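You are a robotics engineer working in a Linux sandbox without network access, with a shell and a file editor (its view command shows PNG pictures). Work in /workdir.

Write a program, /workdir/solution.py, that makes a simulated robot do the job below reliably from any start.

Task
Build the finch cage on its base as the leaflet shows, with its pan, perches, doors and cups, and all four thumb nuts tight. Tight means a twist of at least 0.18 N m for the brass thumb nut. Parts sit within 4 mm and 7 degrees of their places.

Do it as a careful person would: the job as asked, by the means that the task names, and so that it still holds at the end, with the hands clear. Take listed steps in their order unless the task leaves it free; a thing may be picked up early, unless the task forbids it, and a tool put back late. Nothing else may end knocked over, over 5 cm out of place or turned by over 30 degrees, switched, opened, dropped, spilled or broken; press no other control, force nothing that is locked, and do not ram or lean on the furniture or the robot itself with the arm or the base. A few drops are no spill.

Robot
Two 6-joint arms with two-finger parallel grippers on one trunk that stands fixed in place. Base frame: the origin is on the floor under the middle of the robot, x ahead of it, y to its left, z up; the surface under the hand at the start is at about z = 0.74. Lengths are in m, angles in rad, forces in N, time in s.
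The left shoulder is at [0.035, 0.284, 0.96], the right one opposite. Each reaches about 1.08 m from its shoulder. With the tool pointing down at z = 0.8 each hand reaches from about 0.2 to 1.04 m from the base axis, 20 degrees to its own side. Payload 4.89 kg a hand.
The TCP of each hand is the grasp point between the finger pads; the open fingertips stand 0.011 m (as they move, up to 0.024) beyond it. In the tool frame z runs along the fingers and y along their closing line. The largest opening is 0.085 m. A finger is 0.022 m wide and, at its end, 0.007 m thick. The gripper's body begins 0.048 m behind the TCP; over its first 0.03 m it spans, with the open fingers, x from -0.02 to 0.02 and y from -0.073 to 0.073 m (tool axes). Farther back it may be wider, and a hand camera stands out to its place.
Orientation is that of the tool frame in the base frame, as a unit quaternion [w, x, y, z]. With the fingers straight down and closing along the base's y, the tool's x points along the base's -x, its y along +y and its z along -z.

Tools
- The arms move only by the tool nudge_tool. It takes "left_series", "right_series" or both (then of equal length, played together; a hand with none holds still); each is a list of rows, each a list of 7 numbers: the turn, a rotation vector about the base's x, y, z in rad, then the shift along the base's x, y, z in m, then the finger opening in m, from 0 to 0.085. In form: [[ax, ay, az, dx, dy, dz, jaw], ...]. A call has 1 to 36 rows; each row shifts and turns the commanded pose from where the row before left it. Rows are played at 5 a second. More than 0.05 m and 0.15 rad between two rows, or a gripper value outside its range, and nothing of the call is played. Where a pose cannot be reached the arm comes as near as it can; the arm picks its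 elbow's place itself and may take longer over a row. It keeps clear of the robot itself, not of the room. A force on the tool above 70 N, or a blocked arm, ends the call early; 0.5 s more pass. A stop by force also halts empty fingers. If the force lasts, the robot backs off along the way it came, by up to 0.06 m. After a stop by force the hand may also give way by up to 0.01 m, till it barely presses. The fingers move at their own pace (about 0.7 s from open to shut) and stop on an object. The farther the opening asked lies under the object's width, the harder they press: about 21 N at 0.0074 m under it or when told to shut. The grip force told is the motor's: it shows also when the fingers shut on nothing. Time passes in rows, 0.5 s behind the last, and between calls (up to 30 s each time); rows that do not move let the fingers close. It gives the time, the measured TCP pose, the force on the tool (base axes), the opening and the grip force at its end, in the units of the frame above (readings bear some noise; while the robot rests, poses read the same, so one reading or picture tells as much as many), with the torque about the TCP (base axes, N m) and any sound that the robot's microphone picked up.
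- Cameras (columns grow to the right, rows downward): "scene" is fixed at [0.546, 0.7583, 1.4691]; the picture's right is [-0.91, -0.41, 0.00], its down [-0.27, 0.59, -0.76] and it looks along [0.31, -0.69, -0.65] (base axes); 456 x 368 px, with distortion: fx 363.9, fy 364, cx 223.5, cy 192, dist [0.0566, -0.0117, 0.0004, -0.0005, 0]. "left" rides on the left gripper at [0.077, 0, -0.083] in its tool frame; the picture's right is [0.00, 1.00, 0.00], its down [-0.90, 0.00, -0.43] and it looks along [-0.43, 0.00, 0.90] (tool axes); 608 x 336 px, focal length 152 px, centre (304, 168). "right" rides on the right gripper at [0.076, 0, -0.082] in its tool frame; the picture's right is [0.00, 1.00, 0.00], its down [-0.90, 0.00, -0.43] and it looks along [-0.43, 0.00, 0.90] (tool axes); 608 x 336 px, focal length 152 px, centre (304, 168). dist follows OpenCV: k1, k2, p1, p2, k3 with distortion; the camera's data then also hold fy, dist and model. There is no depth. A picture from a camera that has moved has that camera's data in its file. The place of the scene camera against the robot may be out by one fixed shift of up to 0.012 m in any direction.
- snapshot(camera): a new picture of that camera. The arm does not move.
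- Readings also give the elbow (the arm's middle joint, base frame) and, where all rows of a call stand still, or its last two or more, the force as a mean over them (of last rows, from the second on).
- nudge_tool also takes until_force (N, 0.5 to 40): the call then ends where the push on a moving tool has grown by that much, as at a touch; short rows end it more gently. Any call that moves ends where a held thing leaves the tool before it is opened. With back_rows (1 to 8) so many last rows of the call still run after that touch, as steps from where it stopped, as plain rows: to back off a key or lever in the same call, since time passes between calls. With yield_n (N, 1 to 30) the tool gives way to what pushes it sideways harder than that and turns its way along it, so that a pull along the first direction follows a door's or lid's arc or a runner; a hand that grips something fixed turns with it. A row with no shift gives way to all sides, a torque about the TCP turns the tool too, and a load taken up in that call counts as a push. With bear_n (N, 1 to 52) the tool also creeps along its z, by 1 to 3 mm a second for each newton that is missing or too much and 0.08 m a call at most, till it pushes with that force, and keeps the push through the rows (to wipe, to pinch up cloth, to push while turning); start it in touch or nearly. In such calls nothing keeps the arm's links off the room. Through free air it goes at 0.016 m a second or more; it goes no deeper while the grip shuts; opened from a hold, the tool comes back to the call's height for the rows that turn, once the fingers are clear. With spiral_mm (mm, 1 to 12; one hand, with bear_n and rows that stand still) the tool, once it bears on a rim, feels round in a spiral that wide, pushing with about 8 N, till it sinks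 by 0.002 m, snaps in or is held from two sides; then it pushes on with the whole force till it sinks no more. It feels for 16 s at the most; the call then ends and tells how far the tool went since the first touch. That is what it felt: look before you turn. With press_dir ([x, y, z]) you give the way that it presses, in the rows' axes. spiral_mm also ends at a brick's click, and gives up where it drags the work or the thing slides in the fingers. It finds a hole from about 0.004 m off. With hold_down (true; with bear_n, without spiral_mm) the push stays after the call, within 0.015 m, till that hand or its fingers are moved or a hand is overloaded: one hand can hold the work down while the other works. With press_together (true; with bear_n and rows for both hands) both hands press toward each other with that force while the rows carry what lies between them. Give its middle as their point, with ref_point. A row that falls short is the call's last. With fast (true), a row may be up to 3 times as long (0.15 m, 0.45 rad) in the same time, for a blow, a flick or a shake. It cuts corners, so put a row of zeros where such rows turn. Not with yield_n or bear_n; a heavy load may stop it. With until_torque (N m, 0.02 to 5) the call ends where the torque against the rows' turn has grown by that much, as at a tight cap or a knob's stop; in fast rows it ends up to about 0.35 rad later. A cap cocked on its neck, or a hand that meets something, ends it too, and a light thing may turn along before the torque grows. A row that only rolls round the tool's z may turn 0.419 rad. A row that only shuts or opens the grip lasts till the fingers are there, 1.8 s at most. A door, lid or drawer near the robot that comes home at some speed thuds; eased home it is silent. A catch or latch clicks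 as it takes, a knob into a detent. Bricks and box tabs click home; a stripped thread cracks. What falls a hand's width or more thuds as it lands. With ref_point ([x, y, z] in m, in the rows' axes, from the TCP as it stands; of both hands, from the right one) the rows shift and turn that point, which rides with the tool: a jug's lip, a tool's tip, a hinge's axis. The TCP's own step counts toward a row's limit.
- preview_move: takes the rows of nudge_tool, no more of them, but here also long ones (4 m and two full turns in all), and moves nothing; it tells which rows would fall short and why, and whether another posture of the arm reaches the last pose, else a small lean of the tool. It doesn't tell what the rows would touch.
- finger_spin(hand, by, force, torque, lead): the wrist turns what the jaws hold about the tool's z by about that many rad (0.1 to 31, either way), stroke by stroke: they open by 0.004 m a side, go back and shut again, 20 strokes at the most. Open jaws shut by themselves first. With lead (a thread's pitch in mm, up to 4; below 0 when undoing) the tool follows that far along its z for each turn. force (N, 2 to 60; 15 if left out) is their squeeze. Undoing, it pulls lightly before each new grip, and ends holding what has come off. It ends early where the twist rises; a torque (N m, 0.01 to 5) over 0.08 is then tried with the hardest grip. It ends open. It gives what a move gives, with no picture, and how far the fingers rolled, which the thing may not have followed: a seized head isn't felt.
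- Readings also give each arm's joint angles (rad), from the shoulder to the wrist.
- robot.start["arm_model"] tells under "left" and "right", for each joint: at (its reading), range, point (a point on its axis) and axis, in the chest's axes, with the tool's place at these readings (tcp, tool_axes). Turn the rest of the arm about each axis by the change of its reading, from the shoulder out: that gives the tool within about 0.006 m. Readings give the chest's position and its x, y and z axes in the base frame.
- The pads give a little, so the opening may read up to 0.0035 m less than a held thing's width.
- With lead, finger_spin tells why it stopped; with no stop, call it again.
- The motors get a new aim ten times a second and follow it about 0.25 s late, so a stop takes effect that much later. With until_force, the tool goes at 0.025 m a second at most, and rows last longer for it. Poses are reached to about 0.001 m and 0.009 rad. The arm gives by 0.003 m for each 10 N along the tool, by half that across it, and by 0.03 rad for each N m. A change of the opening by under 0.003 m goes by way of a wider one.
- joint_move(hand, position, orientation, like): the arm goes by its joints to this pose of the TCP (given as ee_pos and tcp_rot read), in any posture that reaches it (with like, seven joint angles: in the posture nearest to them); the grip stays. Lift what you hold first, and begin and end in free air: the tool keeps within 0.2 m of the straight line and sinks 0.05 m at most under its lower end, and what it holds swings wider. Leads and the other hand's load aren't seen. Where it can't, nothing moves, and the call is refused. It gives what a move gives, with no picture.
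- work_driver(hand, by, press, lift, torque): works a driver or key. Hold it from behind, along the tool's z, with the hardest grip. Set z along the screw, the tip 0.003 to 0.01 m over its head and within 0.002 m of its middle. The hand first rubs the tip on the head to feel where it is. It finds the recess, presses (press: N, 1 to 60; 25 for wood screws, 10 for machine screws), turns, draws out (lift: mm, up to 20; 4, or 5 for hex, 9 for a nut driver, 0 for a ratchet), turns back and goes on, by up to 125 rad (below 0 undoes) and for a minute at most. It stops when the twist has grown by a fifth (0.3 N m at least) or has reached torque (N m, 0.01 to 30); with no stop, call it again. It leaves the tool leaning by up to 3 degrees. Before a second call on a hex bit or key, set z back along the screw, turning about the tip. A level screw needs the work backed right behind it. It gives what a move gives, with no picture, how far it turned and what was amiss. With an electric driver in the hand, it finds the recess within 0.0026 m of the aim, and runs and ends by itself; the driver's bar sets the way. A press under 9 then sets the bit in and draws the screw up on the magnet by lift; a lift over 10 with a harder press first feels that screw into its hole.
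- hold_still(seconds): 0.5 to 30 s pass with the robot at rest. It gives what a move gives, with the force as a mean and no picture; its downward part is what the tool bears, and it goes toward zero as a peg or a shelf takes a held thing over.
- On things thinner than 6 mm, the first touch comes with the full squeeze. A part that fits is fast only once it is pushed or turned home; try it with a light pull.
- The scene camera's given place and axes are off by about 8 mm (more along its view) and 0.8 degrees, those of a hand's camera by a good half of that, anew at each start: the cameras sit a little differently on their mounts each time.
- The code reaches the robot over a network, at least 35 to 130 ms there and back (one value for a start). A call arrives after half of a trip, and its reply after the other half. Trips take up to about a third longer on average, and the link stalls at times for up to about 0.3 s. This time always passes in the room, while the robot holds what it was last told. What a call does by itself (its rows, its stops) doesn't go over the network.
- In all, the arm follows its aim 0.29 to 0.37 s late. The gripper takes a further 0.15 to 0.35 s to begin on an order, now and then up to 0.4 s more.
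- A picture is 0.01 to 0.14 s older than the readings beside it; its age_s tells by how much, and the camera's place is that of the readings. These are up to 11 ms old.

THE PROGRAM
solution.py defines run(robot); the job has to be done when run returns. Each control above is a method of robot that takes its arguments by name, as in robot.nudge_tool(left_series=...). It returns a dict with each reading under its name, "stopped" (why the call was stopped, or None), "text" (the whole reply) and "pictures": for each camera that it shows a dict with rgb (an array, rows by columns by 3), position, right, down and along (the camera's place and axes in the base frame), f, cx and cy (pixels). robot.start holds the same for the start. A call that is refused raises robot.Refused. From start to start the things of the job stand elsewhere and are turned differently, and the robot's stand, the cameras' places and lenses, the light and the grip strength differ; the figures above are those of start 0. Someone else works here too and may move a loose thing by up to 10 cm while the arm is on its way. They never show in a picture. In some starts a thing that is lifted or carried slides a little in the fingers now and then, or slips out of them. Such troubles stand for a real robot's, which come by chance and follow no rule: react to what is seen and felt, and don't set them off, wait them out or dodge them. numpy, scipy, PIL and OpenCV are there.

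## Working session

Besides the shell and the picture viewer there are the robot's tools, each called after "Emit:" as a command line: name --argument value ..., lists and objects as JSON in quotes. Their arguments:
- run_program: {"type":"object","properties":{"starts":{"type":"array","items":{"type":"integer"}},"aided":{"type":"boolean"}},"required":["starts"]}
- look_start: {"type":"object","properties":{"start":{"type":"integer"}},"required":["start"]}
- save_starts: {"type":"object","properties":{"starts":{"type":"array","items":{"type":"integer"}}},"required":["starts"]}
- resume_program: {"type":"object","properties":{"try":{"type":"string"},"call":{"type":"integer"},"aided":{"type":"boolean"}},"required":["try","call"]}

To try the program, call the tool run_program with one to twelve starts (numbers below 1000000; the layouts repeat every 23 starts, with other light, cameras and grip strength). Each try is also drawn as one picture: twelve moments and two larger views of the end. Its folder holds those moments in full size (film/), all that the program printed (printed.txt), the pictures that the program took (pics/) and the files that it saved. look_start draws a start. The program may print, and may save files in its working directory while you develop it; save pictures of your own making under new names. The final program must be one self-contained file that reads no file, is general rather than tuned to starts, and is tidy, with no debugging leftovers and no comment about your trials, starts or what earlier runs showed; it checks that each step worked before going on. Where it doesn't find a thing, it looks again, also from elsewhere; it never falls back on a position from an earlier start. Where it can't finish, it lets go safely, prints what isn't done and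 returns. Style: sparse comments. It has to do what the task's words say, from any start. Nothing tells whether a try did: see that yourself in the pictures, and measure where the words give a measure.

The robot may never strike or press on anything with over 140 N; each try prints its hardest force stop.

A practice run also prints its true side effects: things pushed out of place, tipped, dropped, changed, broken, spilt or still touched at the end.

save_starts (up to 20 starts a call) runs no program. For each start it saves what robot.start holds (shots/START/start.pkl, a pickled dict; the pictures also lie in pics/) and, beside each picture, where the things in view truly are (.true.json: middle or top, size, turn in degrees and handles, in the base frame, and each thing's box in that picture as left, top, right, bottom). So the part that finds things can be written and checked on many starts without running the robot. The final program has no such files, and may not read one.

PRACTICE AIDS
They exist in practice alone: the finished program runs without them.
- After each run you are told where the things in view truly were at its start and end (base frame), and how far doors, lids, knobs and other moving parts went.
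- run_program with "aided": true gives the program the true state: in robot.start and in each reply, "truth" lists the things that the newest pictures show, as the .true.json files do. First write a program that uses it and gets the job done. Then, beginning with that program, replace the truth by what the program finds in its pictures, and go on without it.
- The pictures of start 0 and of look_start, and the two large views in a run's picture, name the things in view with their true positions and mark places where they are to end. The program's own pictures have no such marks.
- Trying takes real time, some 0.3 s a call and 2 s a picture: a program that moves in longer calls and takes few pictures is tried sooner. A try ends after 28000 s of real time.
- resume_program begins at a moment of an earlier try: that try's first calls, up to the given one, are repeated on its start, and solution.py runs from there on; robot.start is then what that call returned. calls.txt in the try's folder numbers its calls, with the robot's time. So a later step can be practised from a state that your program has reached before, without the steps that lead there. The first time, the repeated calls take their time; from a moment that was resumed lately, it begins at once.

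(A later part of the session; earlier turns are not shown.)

```bash
cd /workdir; grep -v '  mv' runs/018_start12/log.txt | cut -c1-190
```

```text
6 base 0.78 [858.5 -47.9 751.1]
52 cage [860.2 -50.8 751.3] [-0.1 -0.3 1.3] 0.78
52 stock pan 0.72[-165,1,11]t0E[0,0,-1] 0.48[222,-349,10]t1E[388,-349,-1]
52 stock post 0.70[5,287,72]t0E[0,-1,0] 0.70[5,225,72]t0E[0,-1,0] 0.69[4,-287,72]t1E[-1,0,0] 0.64[2,-226,71]t0E[-3,-2,-1] 0.39[300,368,-2]t90E[295,81,-75]
52 stock front 0.67[92,333,70]t3E[2,-1,0]
52 stock back 0.65[167,333,69]t3E[0,-1,-1]
52 stock perch 0.67[-156,-265,17]t0E[0,-1,-1] 0.64[-91,-265,17]t0E[0,-1,-1]
52 stock roof 0.74[219,-355,7]t0E[0,-1,-1] 0.44[174,-368,7]t1E[-45,-13,-1]
52 stock door 0.67[-81,268,22]t90E[0,-2,0] 0.65[-219,259,21]t90E[0,-1,0] 0.42[-245,267,17]t9E[-16,7,4]
52 stock end 0.70[-77,377,41]t67E[0,-1,0] 0.70[-123,-416,38]t57E[0,0,0] 0.42[-71,390,6]t80E[11,9,-37]
52 stock yellow cup 0.76[-9,163,19]t1E[0,-1,0] 0.47[11,170,18]t73E[20,6,-2]
52 stock blue cup 0.62[36,-417,18]t0E[0,-1,-1] 0.49[55,-425,18]t72E[19,-9,-2]
52 stock thumb nut 0.80[-51,-168,8]t2 0.75[-210,-242,8]t1 0.73[-236,-128,8]t2 0.72[58,210,8]t0 0.52[6,170,8]t1
52 == pan 70s cpu38
56 track pan 0.67[-165,1,10]t1E[0,0,-1]
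56 pick pan right 0.51 at[-21.4 0.0 28.6] z[0.3 0.0 -1.0] skew0 open38 world z[0.3 -0.0 -1.0] x[-1.0 0.0 -0.3]
58 confirm 0.67 True 0.60[-165,1,10]t1E[0,0,-1]
62 inhand 1 0.49 [-1.5 -0.0 -0.4 -0.0 0.1 0.1] SLID 0.71 [-1.5 -0.0 -0.4 -0.0 0.1 0.1] [-166,0,71]t1E[2,0,-1]
62 put pan right tool z [0.3 -0.0 -1.0] x [-1.0 -0.0 -0.3]
66 inhand 2 0.68 [1.1 -0.1 -1.0 0.0 0.1 0.0]  0.70 [1.2 -0.0 -1.5 -0.0 0.2 -0.0] [-168,1,36]t0E[0,0,0]
66 base 0.72 0.74 [-0.4 0.1 -0.0]
68 probe 0 17.32 [-139,-1,21]t0E[0,-1,0]
69 left 0.23
73 check pan 0.73 [-0.6 -0.6 -0.7] [-0.2 -0.3 -0.2] [-31,0,18]t0E[0,0,1]
73 == rear left post 138s cpu40
78 track post 0.73[5,225,72]t0E[-1,-1,0]
78 pick post right 1.28 at[7.3 0.0 117.3] z[-0.7 0.0 -0.7] skew0 open34 world z[0.0 0.7 -0.7] x[0.0 0.7 0.7]
81 confirm 0.73 False 0.49[5,225,72]t0E[-1,-1,0]
85 inhand 1 0.22 [-0.0 0.0 -0.1 0.0 0.0 0.0]  0.22 [0.5 0.0 -0.8 0.0 0.0 0.0] [4,224,113]t0E[0,-1,-1]
85 put rear left post right tool z [0.7 0.0 -0.7] x [0.7 0.0 0.7]
90 inhand 2 0.63 [0.5 0.0 0.4 -0.0 0.6 -0.0]  0.69 [2.0 0.0 -1.0 0.0 0.6 -0.0] [67,101,285]t1E[0,0,0]
90 base 0.64 0.68 [-0.1 -1.6 0.0]
92 probe 0 17.43 [65,100,246]t0E[0,0,0]
93 left 0.77
97 check rear left post 0.71 [0.4 0.7 0.8] [-0.5 0.4 1.5] [65,100,102]t0E[0,-1,-1]
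97 == rear right post 198s cpu42
102 track post 0.57[4,-223,71]t0E[0,1,-1]
102 near 0.74[5,-223,72]t0E[0,1,-1] 0.52[111,-188,72]t0E[106,37,0]
102 pick post right 1.16 at[3.5 0.0 119.7] z[-0.3 0.0 -0.9] skew0 open34 world z[0.0 -0.3 -0.9] x[-0.1 0.9 -0.3]
104 confirm 0.74 True 0.73[4,-223,72]t0E[0,1,-1]
108 inhand 1 0.35 [-9.0 -0.0 8.4 0.6 3.6 -0.1] SLID 0.70 [-9.0 -0.0 8.4 0.6 3.6 -0.1] [5,-232,107]t4E[0,-8,-5]
108 meet [-237.8 5.1 140.1] [1.0 -0.1 -0.1] at[18.6 0.0 31.7] z[-0.9 0.0 -0.5] skew0 open34 world z[0.0 -0.0 -1.0] x[-1.0 0.1 -0.0]
112 inhand 2 0.45 [8.5 -0.0 -8.7 0.1 -3.4 -0.3] SLID 0.65 [8.5 -0.0 -8.7 0.1 -3.4 -0.3] [-194,-1,124]t64E[-1,0,0]
112 meet [-218.0 -18.5 157.2] [0.6 0.6 -0.5] at[18.6 0.0 31.7] z[-0.9 0.0 -0.5] skew0 open34 world z[0.5 -0.7 -0.5] x[-0.5 -0.7 0.4]
117 inhand 2 0.74 [-0.2 0.1 0.2 -0.2 -0.6 0.0]  0.74 [-0.1 0.1 0.3 -0.7 -0.2 0.1] [-185,3,131]t52E[0,0,0]
117 meet [-217.9 -16.1 158.4] [0.6 0.6 -0.5] at[17.0 0.0 34.4] z[-0.7 0.0 -0.7] skew0 open34 world z[0.7 -0.5 -0.6] x[0.4 0.9 -0.3]
119 inhand 3 0.68 [-0.1 0.1 0.2 -0.2 -0.5 0.0]  0.71 [-0.1 -0.1 0.4 -0.7 -0.3 -0.3] [-185,3,131]t52E[0,0,0]
125 inhand 2 0.78 [-0.1 0.0 0.0 0.1 0.1 -0.1]  0.80 [-1.3 0.0 -0.0 0.1 0.4 -0.0] [-185,3,132]t52E[-1,0,0]
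126 meet [-160.4 31.3 112.5] [0.7 -0.5 -0.6] at[3.5 0.0 119.7] z[-0.3 0.0 -0.9] skew0 open34 world z[0.6 0.6 -0.5] x[0.4 -0.8 -0.4]
130 inhand 2 0.77 [0.2 0.0 -0.1 0.0 -0.2 -0.0]  0.78 [0.5 0.0 0.2 0.1 -0.2 -0.1] [-185,3,131]t52E[0,0,0]
130 meet [-160.9 31.1 112.2] [0.7 -0.5 -0.6] at[3.5 0.0 119.7] z[-0.3 0.0 -0.9] skew0 open34 world z[0.6 0.6 -0.5] x[0.4 -0.8 -0.4]
132 inhand 3 0.78 [0.2 0.1 -0.1 0.0 -0.2 -0.0]  0.77 [0.7 0.0 0.4 0.0 -0.2 -0.1] [-185,3,131]t52E[0,0,0]
138 inhand 2 0.67 [3.1 0.0 -2.0 -0.1 -1.5 0.0] SLID 0.73 [3.1 0.0 -2.0 -0.1 -1.5 0.0] [-185,0,131]t53E[0,-3,0]
139 put rear right post right tool z [0.3 -0.0 -0.9] x [-0.9 -0.0 -0.3]
143 inhand 2 0.47 [-2.7 -0.1 6.4 0.6 2.3 -0.1] SLID 0.64 [-2.7 -0.1 6.4 0.6 2.3 -0.1] [67,-102,280]t2E[1,-1,-4]
143 base 0.74 0.75 [-0.5 -0.2 0.0]
145 probe 0 19.77 [66,-100,243]t0E[1,0,-3]
146 left -0.97
150 check rear right post 0.75 [-0.2 -0.5 -0.5] [-0.0 0.1 -2.4] [65,-100,102]t0E[-1,-1,-1]
150 == front left post 320s cpu53
155 track post 0.70[5,287,72]t0E[0,-1,0]
155 pick post left 0.65 at[7.9 0.0 116.6] z[-0.8 0.0 -0.6] skew0 open34 world z[0.8 -0.0 -0.6] x[-0.6 0.0 -0.8]
157 confirm 0.70 True 0.70[5,287,72]t0E[0,-1,0]
161 inhand 1 0.53 [-0.2 -0.1 -0.0 0.0 -0.3 -0.1]  0.57 [2.6 0.1 3.5 0.5 -2.7 -0.4] [6,287,113]t0E[1,0,0]
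161 put front left post left tool z [0.8 0.0 -0.6] x [-0.6 0.0 -0.8]
165 inhand 2 0.66 [-0.2 -0.2 0.1 0.0 -0.4 -0.1]  0.65 [-1.0 -0.1 0.6 0.1 0.3 -0.2] [-67,99,284]t0E[0,-1,0]
165 base 0.69 0.80 [0.8 -0.4 0.0]
167 probe 0 20.69 [-65,100,242]t0E[1,0,0]
169 left 0.71
173 check front left post 0.78 [-0.1 0.9 -0.1] [-0.1 -0.3 3.5] [-65,100,102]t0E[0,-1,-1]
173 == front right post 364s cpu55
178 track post 0.65[3,-287,72]t1E[-2,-1,-1]
178 pick post right 0.65 at[7.9 0.0 116.6] z[-0.8 0.0 -0.6] skew0 open34 world z[0.8 -0.1 -0.6] x[-0.6 0.1 -0.8]
180 confirm 0.65 True 0.54[3,-287,72]t1E[-2,-1,-1]
184 inhand 1 0.67 [0.1 -0.2 0.3 0.1 -0.2 -0.2]  0.65 [-9.0 0.0 7.0 0.2 6.8 -0.2] [3,-287,111]t1E[-2,0,-1]
184 put front right post right tool z [0.8 -0.0 -0.6] x [-0.6 0.0 -0.8]
188 inhand 2 0.59 [-2.4 -0.2 0.9 0.1 0.7 -0.3] SLID 0.70 [-2.4 -0.2 0.9 0.1 0.7 -0.3] [-61,-101,286]t1E[0,0,1]
188 base 0.78 0.80 [-0.7 0.4 0.0]
191 probe 0 19.67 [-65,-100,243]t0E[0,0,1]
193 left 1.53
197 check front right post 0.81 [-0.5 0.3 -0.1] [0.0 -0.4 -1.1] [-65,-100,102]t0E[1,-2,-1]
197 == back 412s cpu57
202 track back 0.64[165,334,69]t3E[0,-1,-1]
202 pick back left 1.22 at[-44.5 -23.8 110.8] z[0.0 0.5 -0.9] skew0 open35 world z[0.5 -0.0 -0.9] x[-0.9 0.0 -0.5]
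204 confirm 0.64 True 0.66[165,334,69]t3E[0,-1,-1]
208 inhand 1 0.57 [0.2 -0.1 0.1 0.0 0.1 0.1]  0.57 [-0.6 0.1 2.0 -0.3 -0.0 0.2] [163,333,108]t3E[0,0,-1]
208 put back left tool z [0.5 -0.0 -0.9] x [-0.9 0.0 -0.5]
212 inhand 2 0.59 [-0.2 -0.1 0.3 0.1 0.2 -0.1]  0.61 [-0.8 -0.1 1.3 0.5 0.6 0.1] [59,0,272]t0E[0,1,0]
212 base 0.74 0.84 [-1.0 -0.5 -0.0]
215 probe 0 12.59 [65,0,231]t0E[0,0,0]
216 left -0.19
220 check back 0.65 [0.2 -0.9 -0.7] [-0.1 -0.0 0.2] [65,0,103]t0E[0,0,-1]
220 == front 453s cpu59
225 track front 0.67[89,334,70]t4E[1,-1,0]
225 pick front left 0.49 at[0.0 24.8 51.7] z[0.0 -0.6 -0.8] skew0 open50 world z[0.6 0.0 -0.8] x[-0.8 -0.0 -0.6]
227 confirm 0.67 True 0.66[89,334,69]t4E[1,-1,0]
231 inhand 1 0.50 [-1.1 0.0 -0.5 0.1 -0.0 0.7] SLID 0.60 [-1.1 0.0 -0.5 0.1 -0.0 0.7] [90,333,111]t4E[2,0,1]
231 put front left tool z [0.6 -0.0 -0.8] x [-0.8 -0.0 -0.6]
235 inhand 2 0.62 [0.1 -0.1 0.0 0.0 -0.0 -0.1]  0.60 [0.0 -0.0 0.2 -0.0 -0.1 -0.0] [-68,0,273]t0E[2,-1,1]
235 base 0.77 0.82 [-0.3 0.3 -0.0]
238 probe 0 12.74 [-65,1,230]t0E[2,0,0]
239 left 1.46
243 check front 0.63 [-0.2 -0.5 0.4] [0.0 -0.0 0.3] [-65,0,103]t0E[3,0,-1]
243 == left end 496s cpu61
248 track end 0.73[-80,378,42]t67E[0,-1,0]
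248 near 0.74[-80,378,42]t67E[0,-1,0] 0.52[-164,440,39]t76E[-67,42,2]
248 pick end left 0.64 at[-5.1 0.0 142.7] z[0.4 0.0 -0.9] skew0 open21 world z[0.7 -0.5 -0.4] x[-0.5 -0.8 0.1]
250 confirm 0.73 True 0.64[-80,378,42]t67E[0,-1,0]
254 inhand 1 0.63 [0.2 -0.1 0.1 -0.0 0.1 -0.1]  0.63 [1.1 -0.0 0.8 -0.0 -1.1 -0.1] [-80,376,81]t67E[0,-1,0]
254 put left end left tool z [0.4 -0.0 -0.9] x [-0.9 0.0 -0.4]
258 inhand 2 0.68 [-0.5 -0.0 -0.5 0.1 -0.1 -0.1]  0.69 [-0.9 -0.0 -0.7 0.1 0.2 -0.4] [3,102,272]t1E[0,-1,0]
258 base 0.68 0.74 [-1.6 0.7 -0.0]
260 probe 0 13.99 [0,100,229]t0E[0,-1,-1]
261 left 0.61
265 check left end 0.79 [0.6 -1.3 1.6] [0.1 -0.0 0.4] [0,100,103]t0E[-1,0,-1]
265 == right end 546s cpu66
270 track end 0.71[-122,-416,39]t58E[0,0,0]
270 near 0.71[-121,-416,38]t60E[0,0,-1] 0.60[5,-461,29]t107E[102,-46,-9]
270 pick end right 3.75 at[5.1 0.0 151.7] z[-0.4 0.0 -0.9] skew36 open21 world z[-0.4 0.4 -0.9] x[-0.1 -0.9 -0.4]
272 confirm 0.71 True 0.57[-121,-416,38]t58E[0,0,0]
276 inhand 1 0.58 [0.2 -0.1 0.1 0.1 0.2 -0.0]  0.61 [-3.1 -0.0 18.4 0.2 -0.6 -0.5] [-92,-414,92]t22E[0,0,1]
276 put right end right tool z [0.4 -0.0 -0.9] x [-0.9 0.0 -0.4]
280 inhand 2 0.62 [-0.1 -0.1 -0.5 0.1 0.4 -0.1]  0.64 [-0.4 0.1 -0.8 -0.0 0.5 -0.4] [1,-99,273]t0E[-1,0,1]
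280 base 0.73 0.76 [-0.8 0.1 -0.0]
283 probe 0 12.85 [0,-101,230]t0E[0,0,1]
285 left 1.55
289 check right end 0.78 [-0.0 -0.3 1.3] [0.1 -0.2 0.3] [0,-100,103]t0E[-1,0,-1]
289 == left perch 599s cpu70
294 track perch 0.76[-90,-265,16]t0E[1,-1,-1]
294 pick perch right 0.55 at[-2.3 0.0 16.0] z[0.2 0.0 -1.0] skew0 open24 world z[0.0 0.2 -1.0] x[0.0 -1.0 -0.2]
296 confirm 0.76 True 0.60[-90,-265,16]t0E[1,-1,-1]
300 inhand 1 0.56 [-1.7 -0.1 1.3 -0.1 -18.9 0.1] SLID 0.64 [-1.7 -0.1 1.3 -0.1 -18.9 0.1] [-91,-261,55]t19E[0,3,-2]
300 put right perch right tool z [0.2 -0.3 -1.0] x [1.0 0.0 0.2]
304 inhand 2 0.58 [0.2 0.2 -0.1 -0.0 -0.0 0.0]  0.63 [-1.9 0.1 0.7 0.2 12.8 -0.1] [2,-47,199]t15E[-1,-1,-2]
304 base 0.59 0.71 [-1.2 1.4 0.0]
307 probe 0 14.42 [0,-45,163]t15E[-2,-1,-3]
309 left -0.62
313 check right perch 0.72 [0.1 -0.8 3.2] [-0.4 0.4 0.0] [0,-45,131]t0E[-2,3,0]
313 == left perch 642s cpu73
318 track perch 0.59[-154,-265,17]t1E[1,1,-1]
318 near 0.63[-161,-259,6]t0E[-5,7,-12] 0.57[-161,-291,5]t1E[-5,-26,-13]
322 track perch 0.48[-160,-257,6]t0E[-5,8,-12]
322 near 0.70[-154,-265,17]t1E[1,0,-1] 0.45[-86,-160,5]t2E[69,106,-13]
326 track perch 0.73[-155,-266,17]t1E[0,-1,-1]
326 pick perch right 0.49 at[-2.3 0.0 16.0] z[0.2 0.0 -1.0] skew0 open24 world z[0.0 -0.2 -1.0] x[0.0 1.0 -0.2]
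328 confirm 0.73 True 0.61[-155,-266,17]t1E[0,-1,-1]
332 inhand 1 0.48 [-1.2 0.0 2.3 0.1 -2.3 -0.7] SLID 0.55 [-1.2 0.0 2.3 0.1 -2.3 -0.7] [-156,-268,55]t3E[0,-3,-3]
332 put left perch right tool z [0.1 0.5 -0.9] x [-1.0 0.1 -0.1]
336 inhand 2 0.51 [0.4 -0.0 -1.0 -0.0 0.2 -0.0]  0.54 [0.6 0.0 -1.4 0.1 0.0 -0.4] [-1,45,199]t30E[1,1,-2]
336 base 0.63 0.74 [0.4 -2.0 -0.0]
339 probe 0 14.17 [0,44,163]t30E[2,1,-2]
340 left 0.13
344 check left perch 0.72 [-0.1 -1.0 0.0] [0.0 -0.1 -0.5] [0,45,131]t0E[2,0,0]
344 == left door 694s cpu78
349 track door 0.76[-80,270,22]t90E[0,-1,0]
349 near 0.76[-80,270,22]t91E[0,-1,0] 0.43[-67,273,3]t96E[12,3,1]
349 pick door left 5.19 at[0.0 -10.9 30.0] z[0.0 1.0 0.0] skew0 open74 world z[0.0 -0.0 -1.0] x[0.3 1.0 -0.0]
351 confirm 0.76 True 0.52[-80,270,22]t90E[0,-1,0]
355 inhand 1 0.53 [-0.2 -0.0 0.0 6.1 0.9 2.7] SLID 0.68 [-0.2 -0.0 0.0 6.1 0.9 2.7] [-81,270,61]t89E[-2,0,-1]
355 meet [-184.1 9.9 135.0] [-0.1 -0.9 -0.5] at[0.0 29.1 53.5] z[0.0 -0.7 -0.7] skew0 open26 world z[0.4 0.9 -0.2] x[0.4 -0.4 -0.8]
359 inhand 2 0.49 [0.2 0.0 1.5 -3.2 -1.2 -1.2] SLID 0.63 [0.2 0.0 1.5 -3.2 -1.2 -1.2] [-186,-2,130]t42E[1,-2,-1]
359 meet [-184.7 9.7 136.1] [-0.1 -0.9 -0.5] at[0.0 29.1 53.5] z[0.0 -0.7 -0.7] skew0 open26 world z[0.4 0.9 -0.2] x[0.4 -0.4 -0.9]
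361 inhand 3 0.66 [0.3 0.1 -0.6 -2.8 0.1 -1.8]  0.67 [0.5 -0.0 -1.0 -2.9 0.0 -1.9] [-186,-1,131]t41E[0,-1,-1]
367 inhand 2 0.16 [-0.0 0.1 -0.6 -0.0 0.1 0.0]  0.16 [0.0 -0.0 -0.7 -0.3 0.3 -0.1] [-187,-1,131]t41E[0,-1,-1]
368 put left door right tool z [0.7 0.0 -0.7] x [-0.7 -0.0 -0.7]
372 inhand 2 0.57 [-0.0 0.0 -0.1 -0.0 0.1 0.0]  0.59 [-3.0 -0.1 2.6 -0.2 13.0 0.4] [-83,43,132]t0E[-1,0,0]
372 base 0.72 0.73 [-0.1 -0.1 -0.0]
375 probe 0 1.99 [-71,45,120]t0E[-1,0,0]
378 inhand 2 0.47 [1.0 0.0 4.0 -0.1 1.4 -0.2] SLID 0.56 [1.0 0.0 4.0 -0.1 1.4 -0.2] [-68,44,123]t1E[1,0,-5]
378 base 0.72 0.76 [0.0 0.6 0.0]
381 probe 1 6.10 [-68,44,116]t0E[1,0,-5]
384 inhand 2 0.50 [-0.8 -0.0 -1.6 0.0 -4.5 -0.0] SLID 0.57 [-0.8 -0.0 -1.6 0.0 -4.5 -0.0] [-68,44,130]t4E[1,0,-2]
384 base 0.74 0.78 [0.0 0.7 0.0]
386 probe 2 -1.70 [-70,45,124]t0E[2,0,-1]
389 inhand 2 0.54 [0.1 -0.0 0.0 0.0 -0.0 0.0]  0.56 [1.5 -0.0 0.4 0.0 -0.5 0.0] [-71,45,127]t0E[2,0,-2]
389 base 0.74 0.79 [-0.2 0.7 0.0]
391 probe 3 2.42 [-69,45,120]t0E[1,0,-2]
394 inhand 2 0.56 [0.1 -0.0 -0.2 -0.0 0.2 -0.0]  0.61 [-0.7 -0.0 -0.9 0.0 1.8 0.0] [-69,45,128]t0E[1,0,-2]
394 base 0.71 0.76 [-0.6 0.6 -0.0]
397 probe 4 2.37 [-69,44,120]t0E[1,0,-2]
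400 inhand 2 0.53 [0.3 -0.1 -0.1 0.0 0.3 0.0]  0.55 [3.6 -0.1 3.3 -0.4 0.0 0.2] [-70,44,127]t0E[1,0,-2]
400 base 0.72 0.75 [-0.3 0.5 0.0]
403 probe 5 17.27 [-69,46,105]t0E[1,0,-2]
405 left 4.53
407 inhand 2 0.47 [-11.5 0.0 11.0 0.3 16.5 0.2] SLID 0.59 [-11.5 0.0 11.0 0.3 16.5 0.2] [-58,45,64]t16E[12,0,-4]
407 base 0.69 0.74 [-0.1 0.6 0.0]
410 inhand 2 0.46 [-14.4 -0.1 13.7 0.0 3.7 -0.3] SLID 0.60 [-14.4 -0.1 13.7 0.0 3.7 -0.3] [-40,44,112]t19E[31,-1,-6]
410 base 0.72 0.76 [-0.2 0.6 0.0]
413 probe 6 17.95 [-71,43,104]t0E[30,-1,3]
414 left -1.75
418 check left door 0.00 [0.2 -0.5 0.2] [1.8 -0.2 -1.1] [-70,45,64]t0E[38,-10,55]
418 == right door 810s cpu88
423 track door 0.73[-218,261,22]t90E[0,0,0]
423 near 0.72[-218,261,22]t92E[0,-1,0] 0.46[-241,275,22]t91E[-23,13,0]
423 pick door left 5.18 at[0.0 -10.9 30.0] z[0.0 1.0 0.0] skew0 open74 world z[0.0 0.0 -1.0] x[-0.9 0.5 0.0]
425 confirm 0.73 True 0.69[-218,261,22]t90E[0,-1,0]
429 inhand 1 0.72 [-0.1 -0.1 -0.0 2.1 -0.3 0.3]  0.71 [-0.2 -0.0 0.1 2.6 -0.1 0.7] [-218,261,61]t91E[1,-1,0]
429 meet [-184.0 9.8 135.0] [-0.1 -0.9 -0.5] at[0.0 29.1 53.5] z[0.0 -0.7 -0.7] skew0 open26 world z[0.4 0.9 -0.2] x[0.4 -0.3 -0.9]
433 inhand 2 0.52 [0.1 -0.0 1.4 -1.2 0.6 -1.1] SLID 0.60 [0.1 -0.0 1.4 -1.2 0.6 -1.1] [-186,1,132]t40E[0,-1,-1]
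433 meet [-184.9 11.8 137.2] [-0.1 -0.9 -0.5] at[0.0 29.1 53.5] z[0.0 -0.7 -0.7] skew0 open26 world z[0.4 0.9 -0.2] x[0.3 -0.3 -0.9]
435 inhand 3 0.63 [-0.1 -0.1 -0.1 0.4 0.1 0.5]  0.63 [-0.1 -0.0 -0.2 0.6 -0.1 0.6] [-186,1,132]t40E[0,-1,-1]
441 inhand 2 0.73 [-0.1 -0.1 -0.1 0.1 -0.1 -0.0]  0.74 [0.7 -0.0 -0.2 0.1 -1.3 -0.0] [-186,1,132]t40E[0,-1,-1]
442 put right door right tool z [0.7 -0.0 -0.7] x [-0.7 0.0 -0.7]
446 inhand 2 0.65 [-0.1 -0.1 0.3 0.0 -0.2 0.0]  0.69 [-5.6 0.0 6.8 0.0 20.8 -0.5] [-85,-45,133]t0E[-1,0,0]
446 base 0.75 0.77 [-0.1 1.0 -0.0]
448 probe 0 16.33 [-72,-45,106]t0E[-1,0,0]
450 left 5.97
452 inhand 2 0.44 [2.5 0.0 3.4 -0.1 -0.4 -0.3] SLID 0.55 [2.5 0.0 3.4 -0.1 -0.4 -0.3] [-72,-45,67]t1E[0,0,-4]
452 base 0.75 0.77 [-0.3 0.8 -0.0]
456 check right door 0.51 [0.4 -0.2 -0.8] [0.5 2.4 1.4] [-72,-45,64]t0E[0,0,-7]
456 == roof 881s cpu95
461 track roof 0.74[218,-354,7]t0E[0,0,0]
461 pick roof right 0.90 at[1.8 6.1 49.8] z[-0.2 -0.6 -0.8] skew0 open32 world z[0.6 -0.0 -0.8] x[-0.7 -0.3 -0.6]
463 confirm 0.74 True 0.67[219,-354,7]t0E[0,0,0]
467 inhand 1 0.75 [0.3 0.0 -0.7 0.2 0.2 -0.1]  0.75 [0.3 0.1 -0.7 0.2 0.2 -0.1] [218,-354,46]t0E[0,0,0]
467 put roof right tool z [0.2 0.6 -0.8] x [0.1 -0.8 -0.6]
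471 inhand 2 0.72 [0.4 -0.1 -0.9 -0.2 0.2 -0.1]  0.72 [0.5 0.0 -1.2 -0.1 0.3 -0.1] [0,-2,221]t1E[0,-1,0]
471 base 0.40 0.46 [1.0 0.1 0.0]
473 probe 0 13.27 [-1,0,185]t0E[0,-1,0]
474 left 0.93
478 check roof 0.73 [0.6 1.0 0.3] [-0.1 0.1 -0.1] [0,0,181]t0E[0,-1,-1]
478 == rear left thumb nut 927s cpu98
483 track thumb nut 0.85[59,211,9]t1
483 pick thumb nut left 0.90 at[6.5 0.0 28.1] z[-0.5 0.0 -0.9] skew0 open40 world z[0.3 -0.4 -0.9] x[-0.5 0.7 -0.5]
485 confirm 0.85 True 0.81[59,211,9]t1
487 TROUBLE the fingers did not get hold of the thumb nut
487 == rear left thumb nut 946s cpu99
491 track thumb nut 0.83[59,211,9]t1E[0,-1,0]
491 pick thumb nut left 1.03 at[6.5 0.0 28.1] z[-0.5 0.0 -0.9] skew0 open40 world z[0.3 -0.4 -0.9] x[0.5 -0.7 0.5]
493 confirm 0.83 True 0.00[59,211,9]t1
493 TROUBLE the thumb nut is no longer where it was
493 == rear left thumb nut 956s cpu99
497 track thumb nut 0.86[59,211,9]t1
497 pick thumb nut left 1.03 at[6.5 0.0 28.1] z[-0.5 0.0 -0.9] skew0 open40 world z[0.3 -0.4 -0.9] x[0.5 -0.7 0.5]
499 confirm 0.86 True 0.00[59,211,9]t1
499 TROUBLE the thumb nut is no longer where it was
499 == rear left thumb nut 965s cpu100
503 track thumb nut 0.81[59,211,8]t1
503 pick thumb nut left 1.05 at[6.5 0.0 28.1] z[-0.5 0.0 -0.9] skew0 open40 world z[0.3 -0.4 -0.9] x[0.5 -0.7 0.5]
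505 confirm 0.81 True 0.00[59,211,8]t1
505 TROUBLE the thumb nut is no longer where it was
505 == rear left thumb nut 975s cpu100
509 track thumb nut 0.87[59,211,9]t1
509 pick thumb nut left 1.04 at[6.5 0.0 28.1] z[-0.5 0.0 -0.9] skew0 open40 world z[0.3 -0.4 -0.9] x[0.5 -0.7 0.5]
511 confirm 0.87 True 0.00[59,211,9]t1
511 TROUBLE the thumb nut is no longer where it was
511 == rear left thumb nut 984s cpu100
515 track thumb nut 0.87[59,211,9]t1
515 pick thumb nut left 1.05 at[6.5 0.0 28.1] z[-0.5 0.0 -0.9] skew0 open40 world z[0.3 -0.4 -0.9] x[0.5 -0.7 0.5]
517 confirm 0.87 True 0.00[59,211,9]t1
517 TROUBLE the thumb nut is no longer where it was
517 == rear left thumb nut 994s cpu101
521 track thumb nut 0.87[59,211,9]t1
521 pick thumb nut left 1.04 at[6.5 0.0 28.1] z[-0.5 0.0 -0.9] skew0 open40 world z[0.3 -0.4 -0.9] x[0.5 -0.7 0.5]
523 confirm 0.87 True 0.00[59,211,9]t1
523 TROUBLE the thumb nut is no longer where it was
523 == rear left thumb nut 1004s cpu101
527 track thumb nut 0.89[59,211,9]t1
527 pick thumb nut left 1.04 at[6.5 0.0 28.1] z[-0.5 0.0 -0.9] skew0 open40 world z[0.3 -0.4 -0.9] x[0.5 -0.7 0.5]
529 confirm 0.89 True 0.00[59,211,9]t1
529 TROUBLE the thumb nut is no longer where it was
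529 GIVEUP the thumb nut is no longer where it was
530 END 1018s cpu101 mem294 missing ['rear left thumb nut', 'rear right thumb nut']
```

View /workdir/runs/018_start12/film.png

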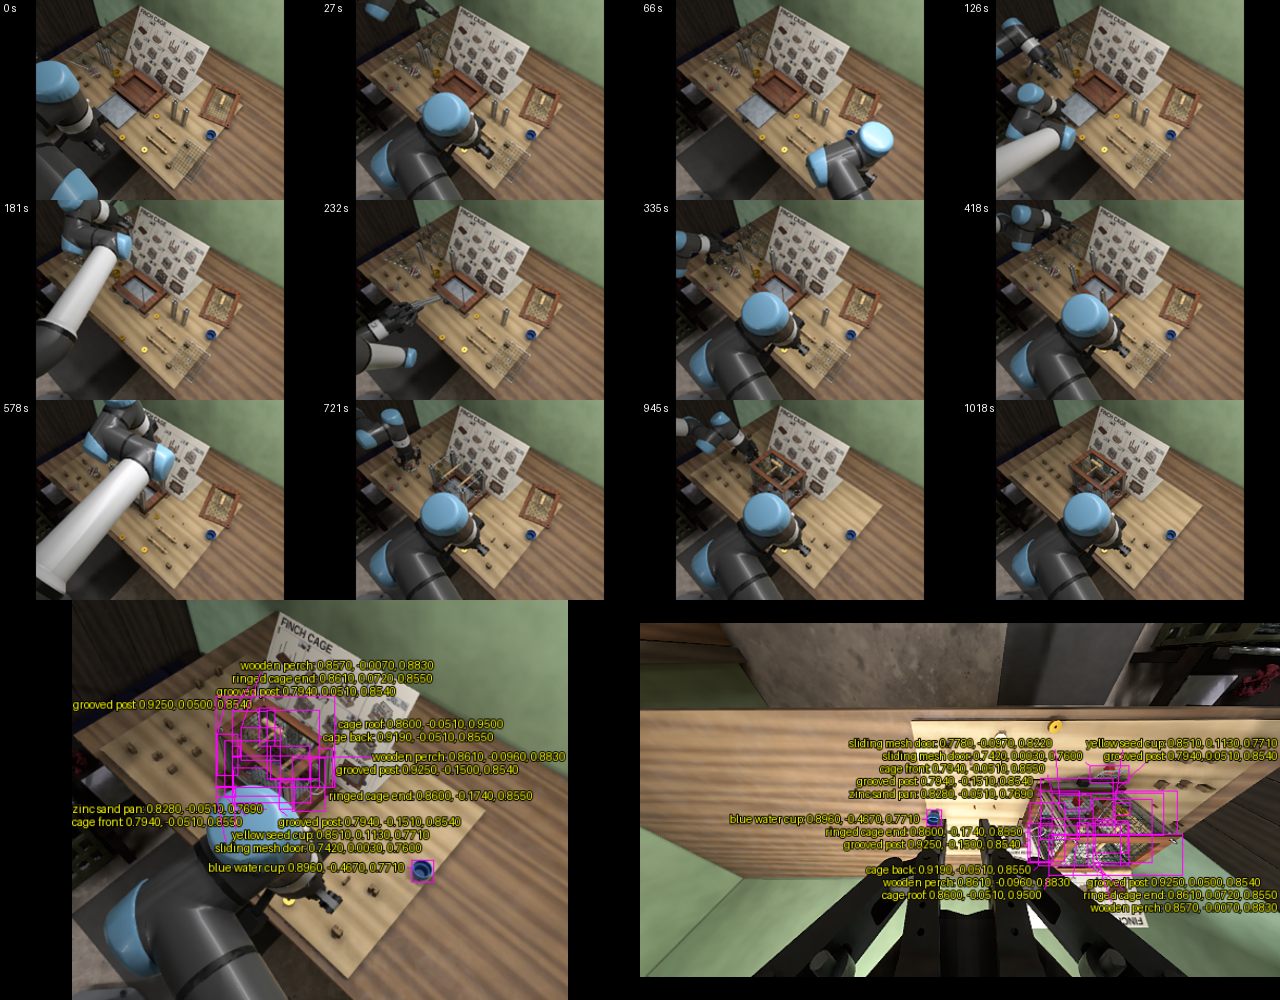

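```bash
cd /workdir; awk '$1>=368 && $1<=418' runs/018_start12/log.txt | grep -v ' base ' | cut -c1-150; echo; awk '$1>=446 && $1<=456' runs/018_start12/log.txt | grep -v ' base ' | cut -c1-150;  awk '$1>=484 && $1<=487' runs/018_start12/log.txt | cut -c1-150
```

```text
368   mv 748s l 13  [-240.4 434.5 309.5] e [-1.9 1.9 0.7] 0.31 F [0.8 0.8 0.0] w70.9 
368 put left door right tool z [0.7 0.0 -0.7] x [-0.7 -0.0 -0.7]
369   mv 752s r 15  [-111.4 43.4 155.0] e [1.3 -1.6 0.5] 0.28 F [0.2 0.6 -0.3] w14.1 
370   mv 758s l 23  [-91.5 117.7 227.4] e [1.2 -1.1 -0.3] 0.18 F [0.0 0.3 -0.4] w70.9 
372 inhand 2 0.57 [-0.0 0.0 -0.1 -0.0 0.1 0.0]  0.59 [-3.0 -0.1 2.6 -0.2 13.0 0.4] [-83,43,132]t0E[-1,0,0]
373   mv 760s r 3 uf3 [-98.7 45.8 149.3] e [-0.2 0.9 -0.1] 0.15 F [0.0 -0.4 -0.4] w14.1 
374   mv 761s r 1  [-98.9 44.2 148.9] e [-0.4 -0.7 -0.5] 0.22 F [0.8 0.3 -0.8] w14.1 
375   mv 763s r 16 uf2.5 [-99.4 44.6 143.4] e [-1.0 -0.3 15.0] 0.29 F [-0.5 -0.2 -0.1] w14.1 F!
375 probe 0 1.99 [-71,45,120]t0E[-1,0,0]
376   mv 764s r 1  [-99.1 44.5 150.5] e [0.3 -0.1 0.1] 0.11 F [0.6 0.1 -0.3] w14.1 
378 inhand 2 0.47 [1.0 0.0 4.0 -0.1 1.4 -0.2] SLID 0.56 [1.0 0.0 4.0 -0.1 1.4 -0.2] [-68,44,123]t1E[1,0,-5]
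379   mv 765s r 1 uf3 [-100.1 45.3 152.5] e [-0.3 0.6 -0.3] 0.43 F [0.2 -0.1 0.2] w14.1 
380   mv 766s r 1  [-99.2 44.2 153.4] e [0.6 -0.5 0.6] 0.37 F [1.1 0.0 -1.0] w14.1 
381   mv 769s r 17 uf2.5 [-99.3 44.3 142.7] e [0.5 -0.4 10.9] 0.37 F [-0.4 -0.5 0.4] w14.1 F!
381 probe 1 6.10 [-68,44,116]t0E[1,0,-5]
382   mv 770s r 2  [-99.5 44.3 153.5] e [-0.2 -0.0 -0.3] 0.11 F [1.2 0.8 -0.6] w14.1 
384 inhand 2 0.50 [-0.8 -0.0 -1.6 0.0 -4.5 -0.0] SLID 0.57 [-0.8 -0.0 -1.6 0.0 -4.5 -0.0] [-68,44,130]t4E[1,0,-2]
385   mv 772s r 1 uf3 [-100.4 44.8 152.6] e [0.3 0.2 0.6] 0.34 F [-0.2 0.3 -0.1] w14.1 
386   mv 773s r 17 uf2.5 [-100.5 44.8 149.7] e [0.2 0.3 18.7] 0.53 F [-0.4 0.0 0.7] w14.1 F!
386 probe 2 -1.70 [-70,45,124]t0E[2,0,-1]
387   mv 774s r 1  [-100.6 44.8 152.9] e [-0.1 -0.0 -0.1] 0.15 F [-0.4 0.4 0.2] w14.1 
389 inhand 2 0.54 [0.1 -0.0 0.0 0.0 -0.0 0.0]  0.56 [1.5 -0.0 0.4 0.0 -0.5 0.0] [-71,45,127]t0E[2,0,-2]
390   mv 776s r 1 uf3 [-99.7 45.4 151.7] e [0.2 -0.3 -0.0] 0.32 F [0.7 -0.5 -1.0] w14.1 
391   mv 778s r 17 uf2.5 [-99.6 45.2 145.3] e [0.3 -0.5 14.6] 0.42 F [0.5 -0.4 0.0] w14.1 F!
391 probe 3 2.42 [-69,45,120]t0E[1,0,-2]
392   mv 779s r 1  [-99.3 45.3 153.3] e [0.3 0.1 0.6] 0.15 F [-0.6 -0.9 -0.5] w14.1 
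394 inhand 2 0.56 [0.1 -0.0 -0.2 -0.0 0.2 -0.0]  0.61 [-0.7 -0.0 -0.9 0.0 1.8 0.0] [-69,45,128]t0E[1,0,-2]
395   mv 781s r 1 uf3 [-100.0 43.2 152.0] e [-0.1 -0.4 0.4] 0.30 F [-0.2 0.7 0.5] w14.1 
396   mv 782s r 1  [-100.0 43.5 151.3] e [-0.1 -0.1 -0.3] 0.71 F [-0.3 1.2 -0.5] w14.1 
397   mv 784s r 16 uf2.5 [-99.3 44.4 145.2] e [0.6 0.8 14.6] 0.19 F [-0.2 0.0 0.1] w14.1 F!
397 probe 4 2.37 [-69,44,120]t0E[1,0,-2]
398   mv 784s r 1  [-99.3 44.3 152.4] e [0.0 -0.1 -0.2] 0.19 F [-0.5 0.2 -0.8] w14.1 
400 inhand 2 0.53 [0.3 -0.1 -0.1 0.0 0.3 0.0]  0.55 [3.6 -0.1 3.3 -0.4 0.0 0.2] [-70,44,127]t0E[1,0,-2]
401   mv 786s r 1 uf3 [-99.1 45.5 152.0] e [-0.2 -0.4 0.3] 0.18 F [0.4 0.2 -0.2] w14.1 
402   mv 787s r 1  [-98.3 46.4 150.9] e [0.6 0.5 -0.8] 0.33 F [0.5 -0.3 -0.3] w14.1 
403   mv 791s r 16 uf2.5 [-98.3 46.1 130.4] e [0.6 0.2 -0.3] 0.42 F [0.0 0.0 -0.5] w14.1 
403 probe 5 17.27 [-69,46,105]t0E[1,0,-2]
404   mv 793s r 9 uf4 [-98.9 45.0 94.4] e [0.5 -0.3 6.7] 0.13 F [-0.6 -0.3 2.1] w14.1 F!
405   mv 795s r 2 uf8 [-99.5 45.2 94.2] e [-0.1 -0.1 6.5] 0.73 F [-0.1 0.0 1.0] w14.1 F!
405 left 4.53
407 inhand 2 0.47 [-11.5 0.0 11.0 0.3 16.5 0.2] SLID 0.59 [-11.5 0.0 11.0 0.3 16.5 0.2] [-58,45,64]t16E[12,0,-4]
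408   mv 797s r 6  [-99.4 45.0 145.1] e [0.1 -0.2 -0.4] 0.00 F [-0.1 0.5 0.3] w14.1 
410 inhand 2 0.46 [-14.4 -0.1 13.7 0.0 3.7 -0.3] SLID 0.60 [-14.4 -0.1 13.7 0.0 3.7 -0.3] [-40,44,112]t19E[31,-1,-6]
411   mv 799s r 9 uf3 [-103.4 45.3 144.6] e [35.3 1.2 7.6] 17.32 F [-0.1 -0.1 0.7] w14.1 F!
412   mv 801s r 4  [-138.6 43.4 137.4] e [0.1 -0.8 0.4] 0.28 F [0.0 -0.2 -0.6] w14.1 
413   mv 805s r 17 uf2.5 [-138.6 43.9 115.0] e [0.1 -0.3 -1.0] 0.28 F [0.1 0.2 -0.7] w14.1 
413 probe 6 17.95 [-71,43,104]t0E[30,-1,3]
414   mv 807s r 9 uf4 [-137.8 44.9 73.2] e [0.3 0.1 0.2] 0.26 F [1.1 -1.0 0.4] w14.1 
414 left -1.75
415   mv 809s r 1  [-137.8 44.8 73.1] e [0.0 -0.1 -0.1] 0.19 F [-0.4 -0.4 0.2] w25.0 
416   mv 810s r 5  [-182.9 45.7 96.9] e [-0.8 1.0 0.5] 0.19 F [0.0 -0.1 0.3] w25.0 
418 check left door 0.00 [0.2 -0.5 0.2] [1.8 -0.2 -1.1] [-70,45,64]t0E[38,-10,55]
418 == right door 810s cpu88

446 inhand 2 0.65 [-0.1 -0.1 0.3 0.0 -0.2 0.0]  0.69 [-5.6 0.0 6.8 0.0 20.8 -0.5] [-85,-45,133]t0E[-1,0,0]
447   mv 870s r 3 uf3 [-102.1 -44.9 149.6] e [-0.0 -0.1 -0.1] 0.25 F [0.3 0.5 -0.4] w13.9 
448   mv 874s r 17 uf2.5 [-101.7 -44.9 129.4] e [0.4 -0.1 0.7] 0.25 F [0.4 0.2 0.0] w13.9 
448 probe 0 16.33 [-72,-45,106]t0E[-1,0,0]
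449   mv 876s r 9 uf4 [-101.7 -44.6 94.0] e [0.3 0.2 8.3] 0.39 F [-0.5 0.4 0.8] w13.9 F!
450   mv 878s r 2 uf8 [-102.1 -44.7 93.7] e [-0.1 0.1 8.0] 0.88 F [0.9 0.4 0.8] w13.9 F!
450 left 5.97
452 inhand 2 0.44 [2.5 0.0 3.4 -0.1 -0.4 -0.3] SLID 0.55 [2.5 0.0 3.4 -0.1 -0.4 -0.3] [-72,-45,67]t1E[0,0,-4]
453   mv 880s r 1  [-102.0 -44.7 93.7] e [0.1 0.0 0.0] 0.00 F [-0.9 -0.2 -0.8] w24.8 
454   mv 881s r 5  [-137.0 -44.2 128.6] e [0.7 0.5 -0.1] 0.00 F [-0.6 -0.3 -0.1] w24.8 
456 check right door 0.51 [0.4 -0.2 -0.8] [0.5 2.4 1.4] [-72,-45,64]t0E[0,0,-7]
456 == roof 881s cpu95
484   mv 942s l 6  [40.6 237.3 72.3] e [-0.4 1.1 -0.5] 0.26 F [0.4 0.4 -0.2] w39.3 
485 confirm 0.85 True 0.81[59,211,9]t1
486   mv 944s l 11 uf4 [52.2 219.3 37.9] e [-3.0 3.1 8.6] 0.16 F [-0.3 0.0 -0.1] w39.3 F!
487   mv 946s l 5  [40.9 237.3 71.2] e [0.3 0.0 -1.1] 0.14 F [0.1 0.2 0.0] w39.3 
487 TROUBLE the fingers did not get hold of the thumb nut
487 == rear left thumb nut 946s cpu99
```

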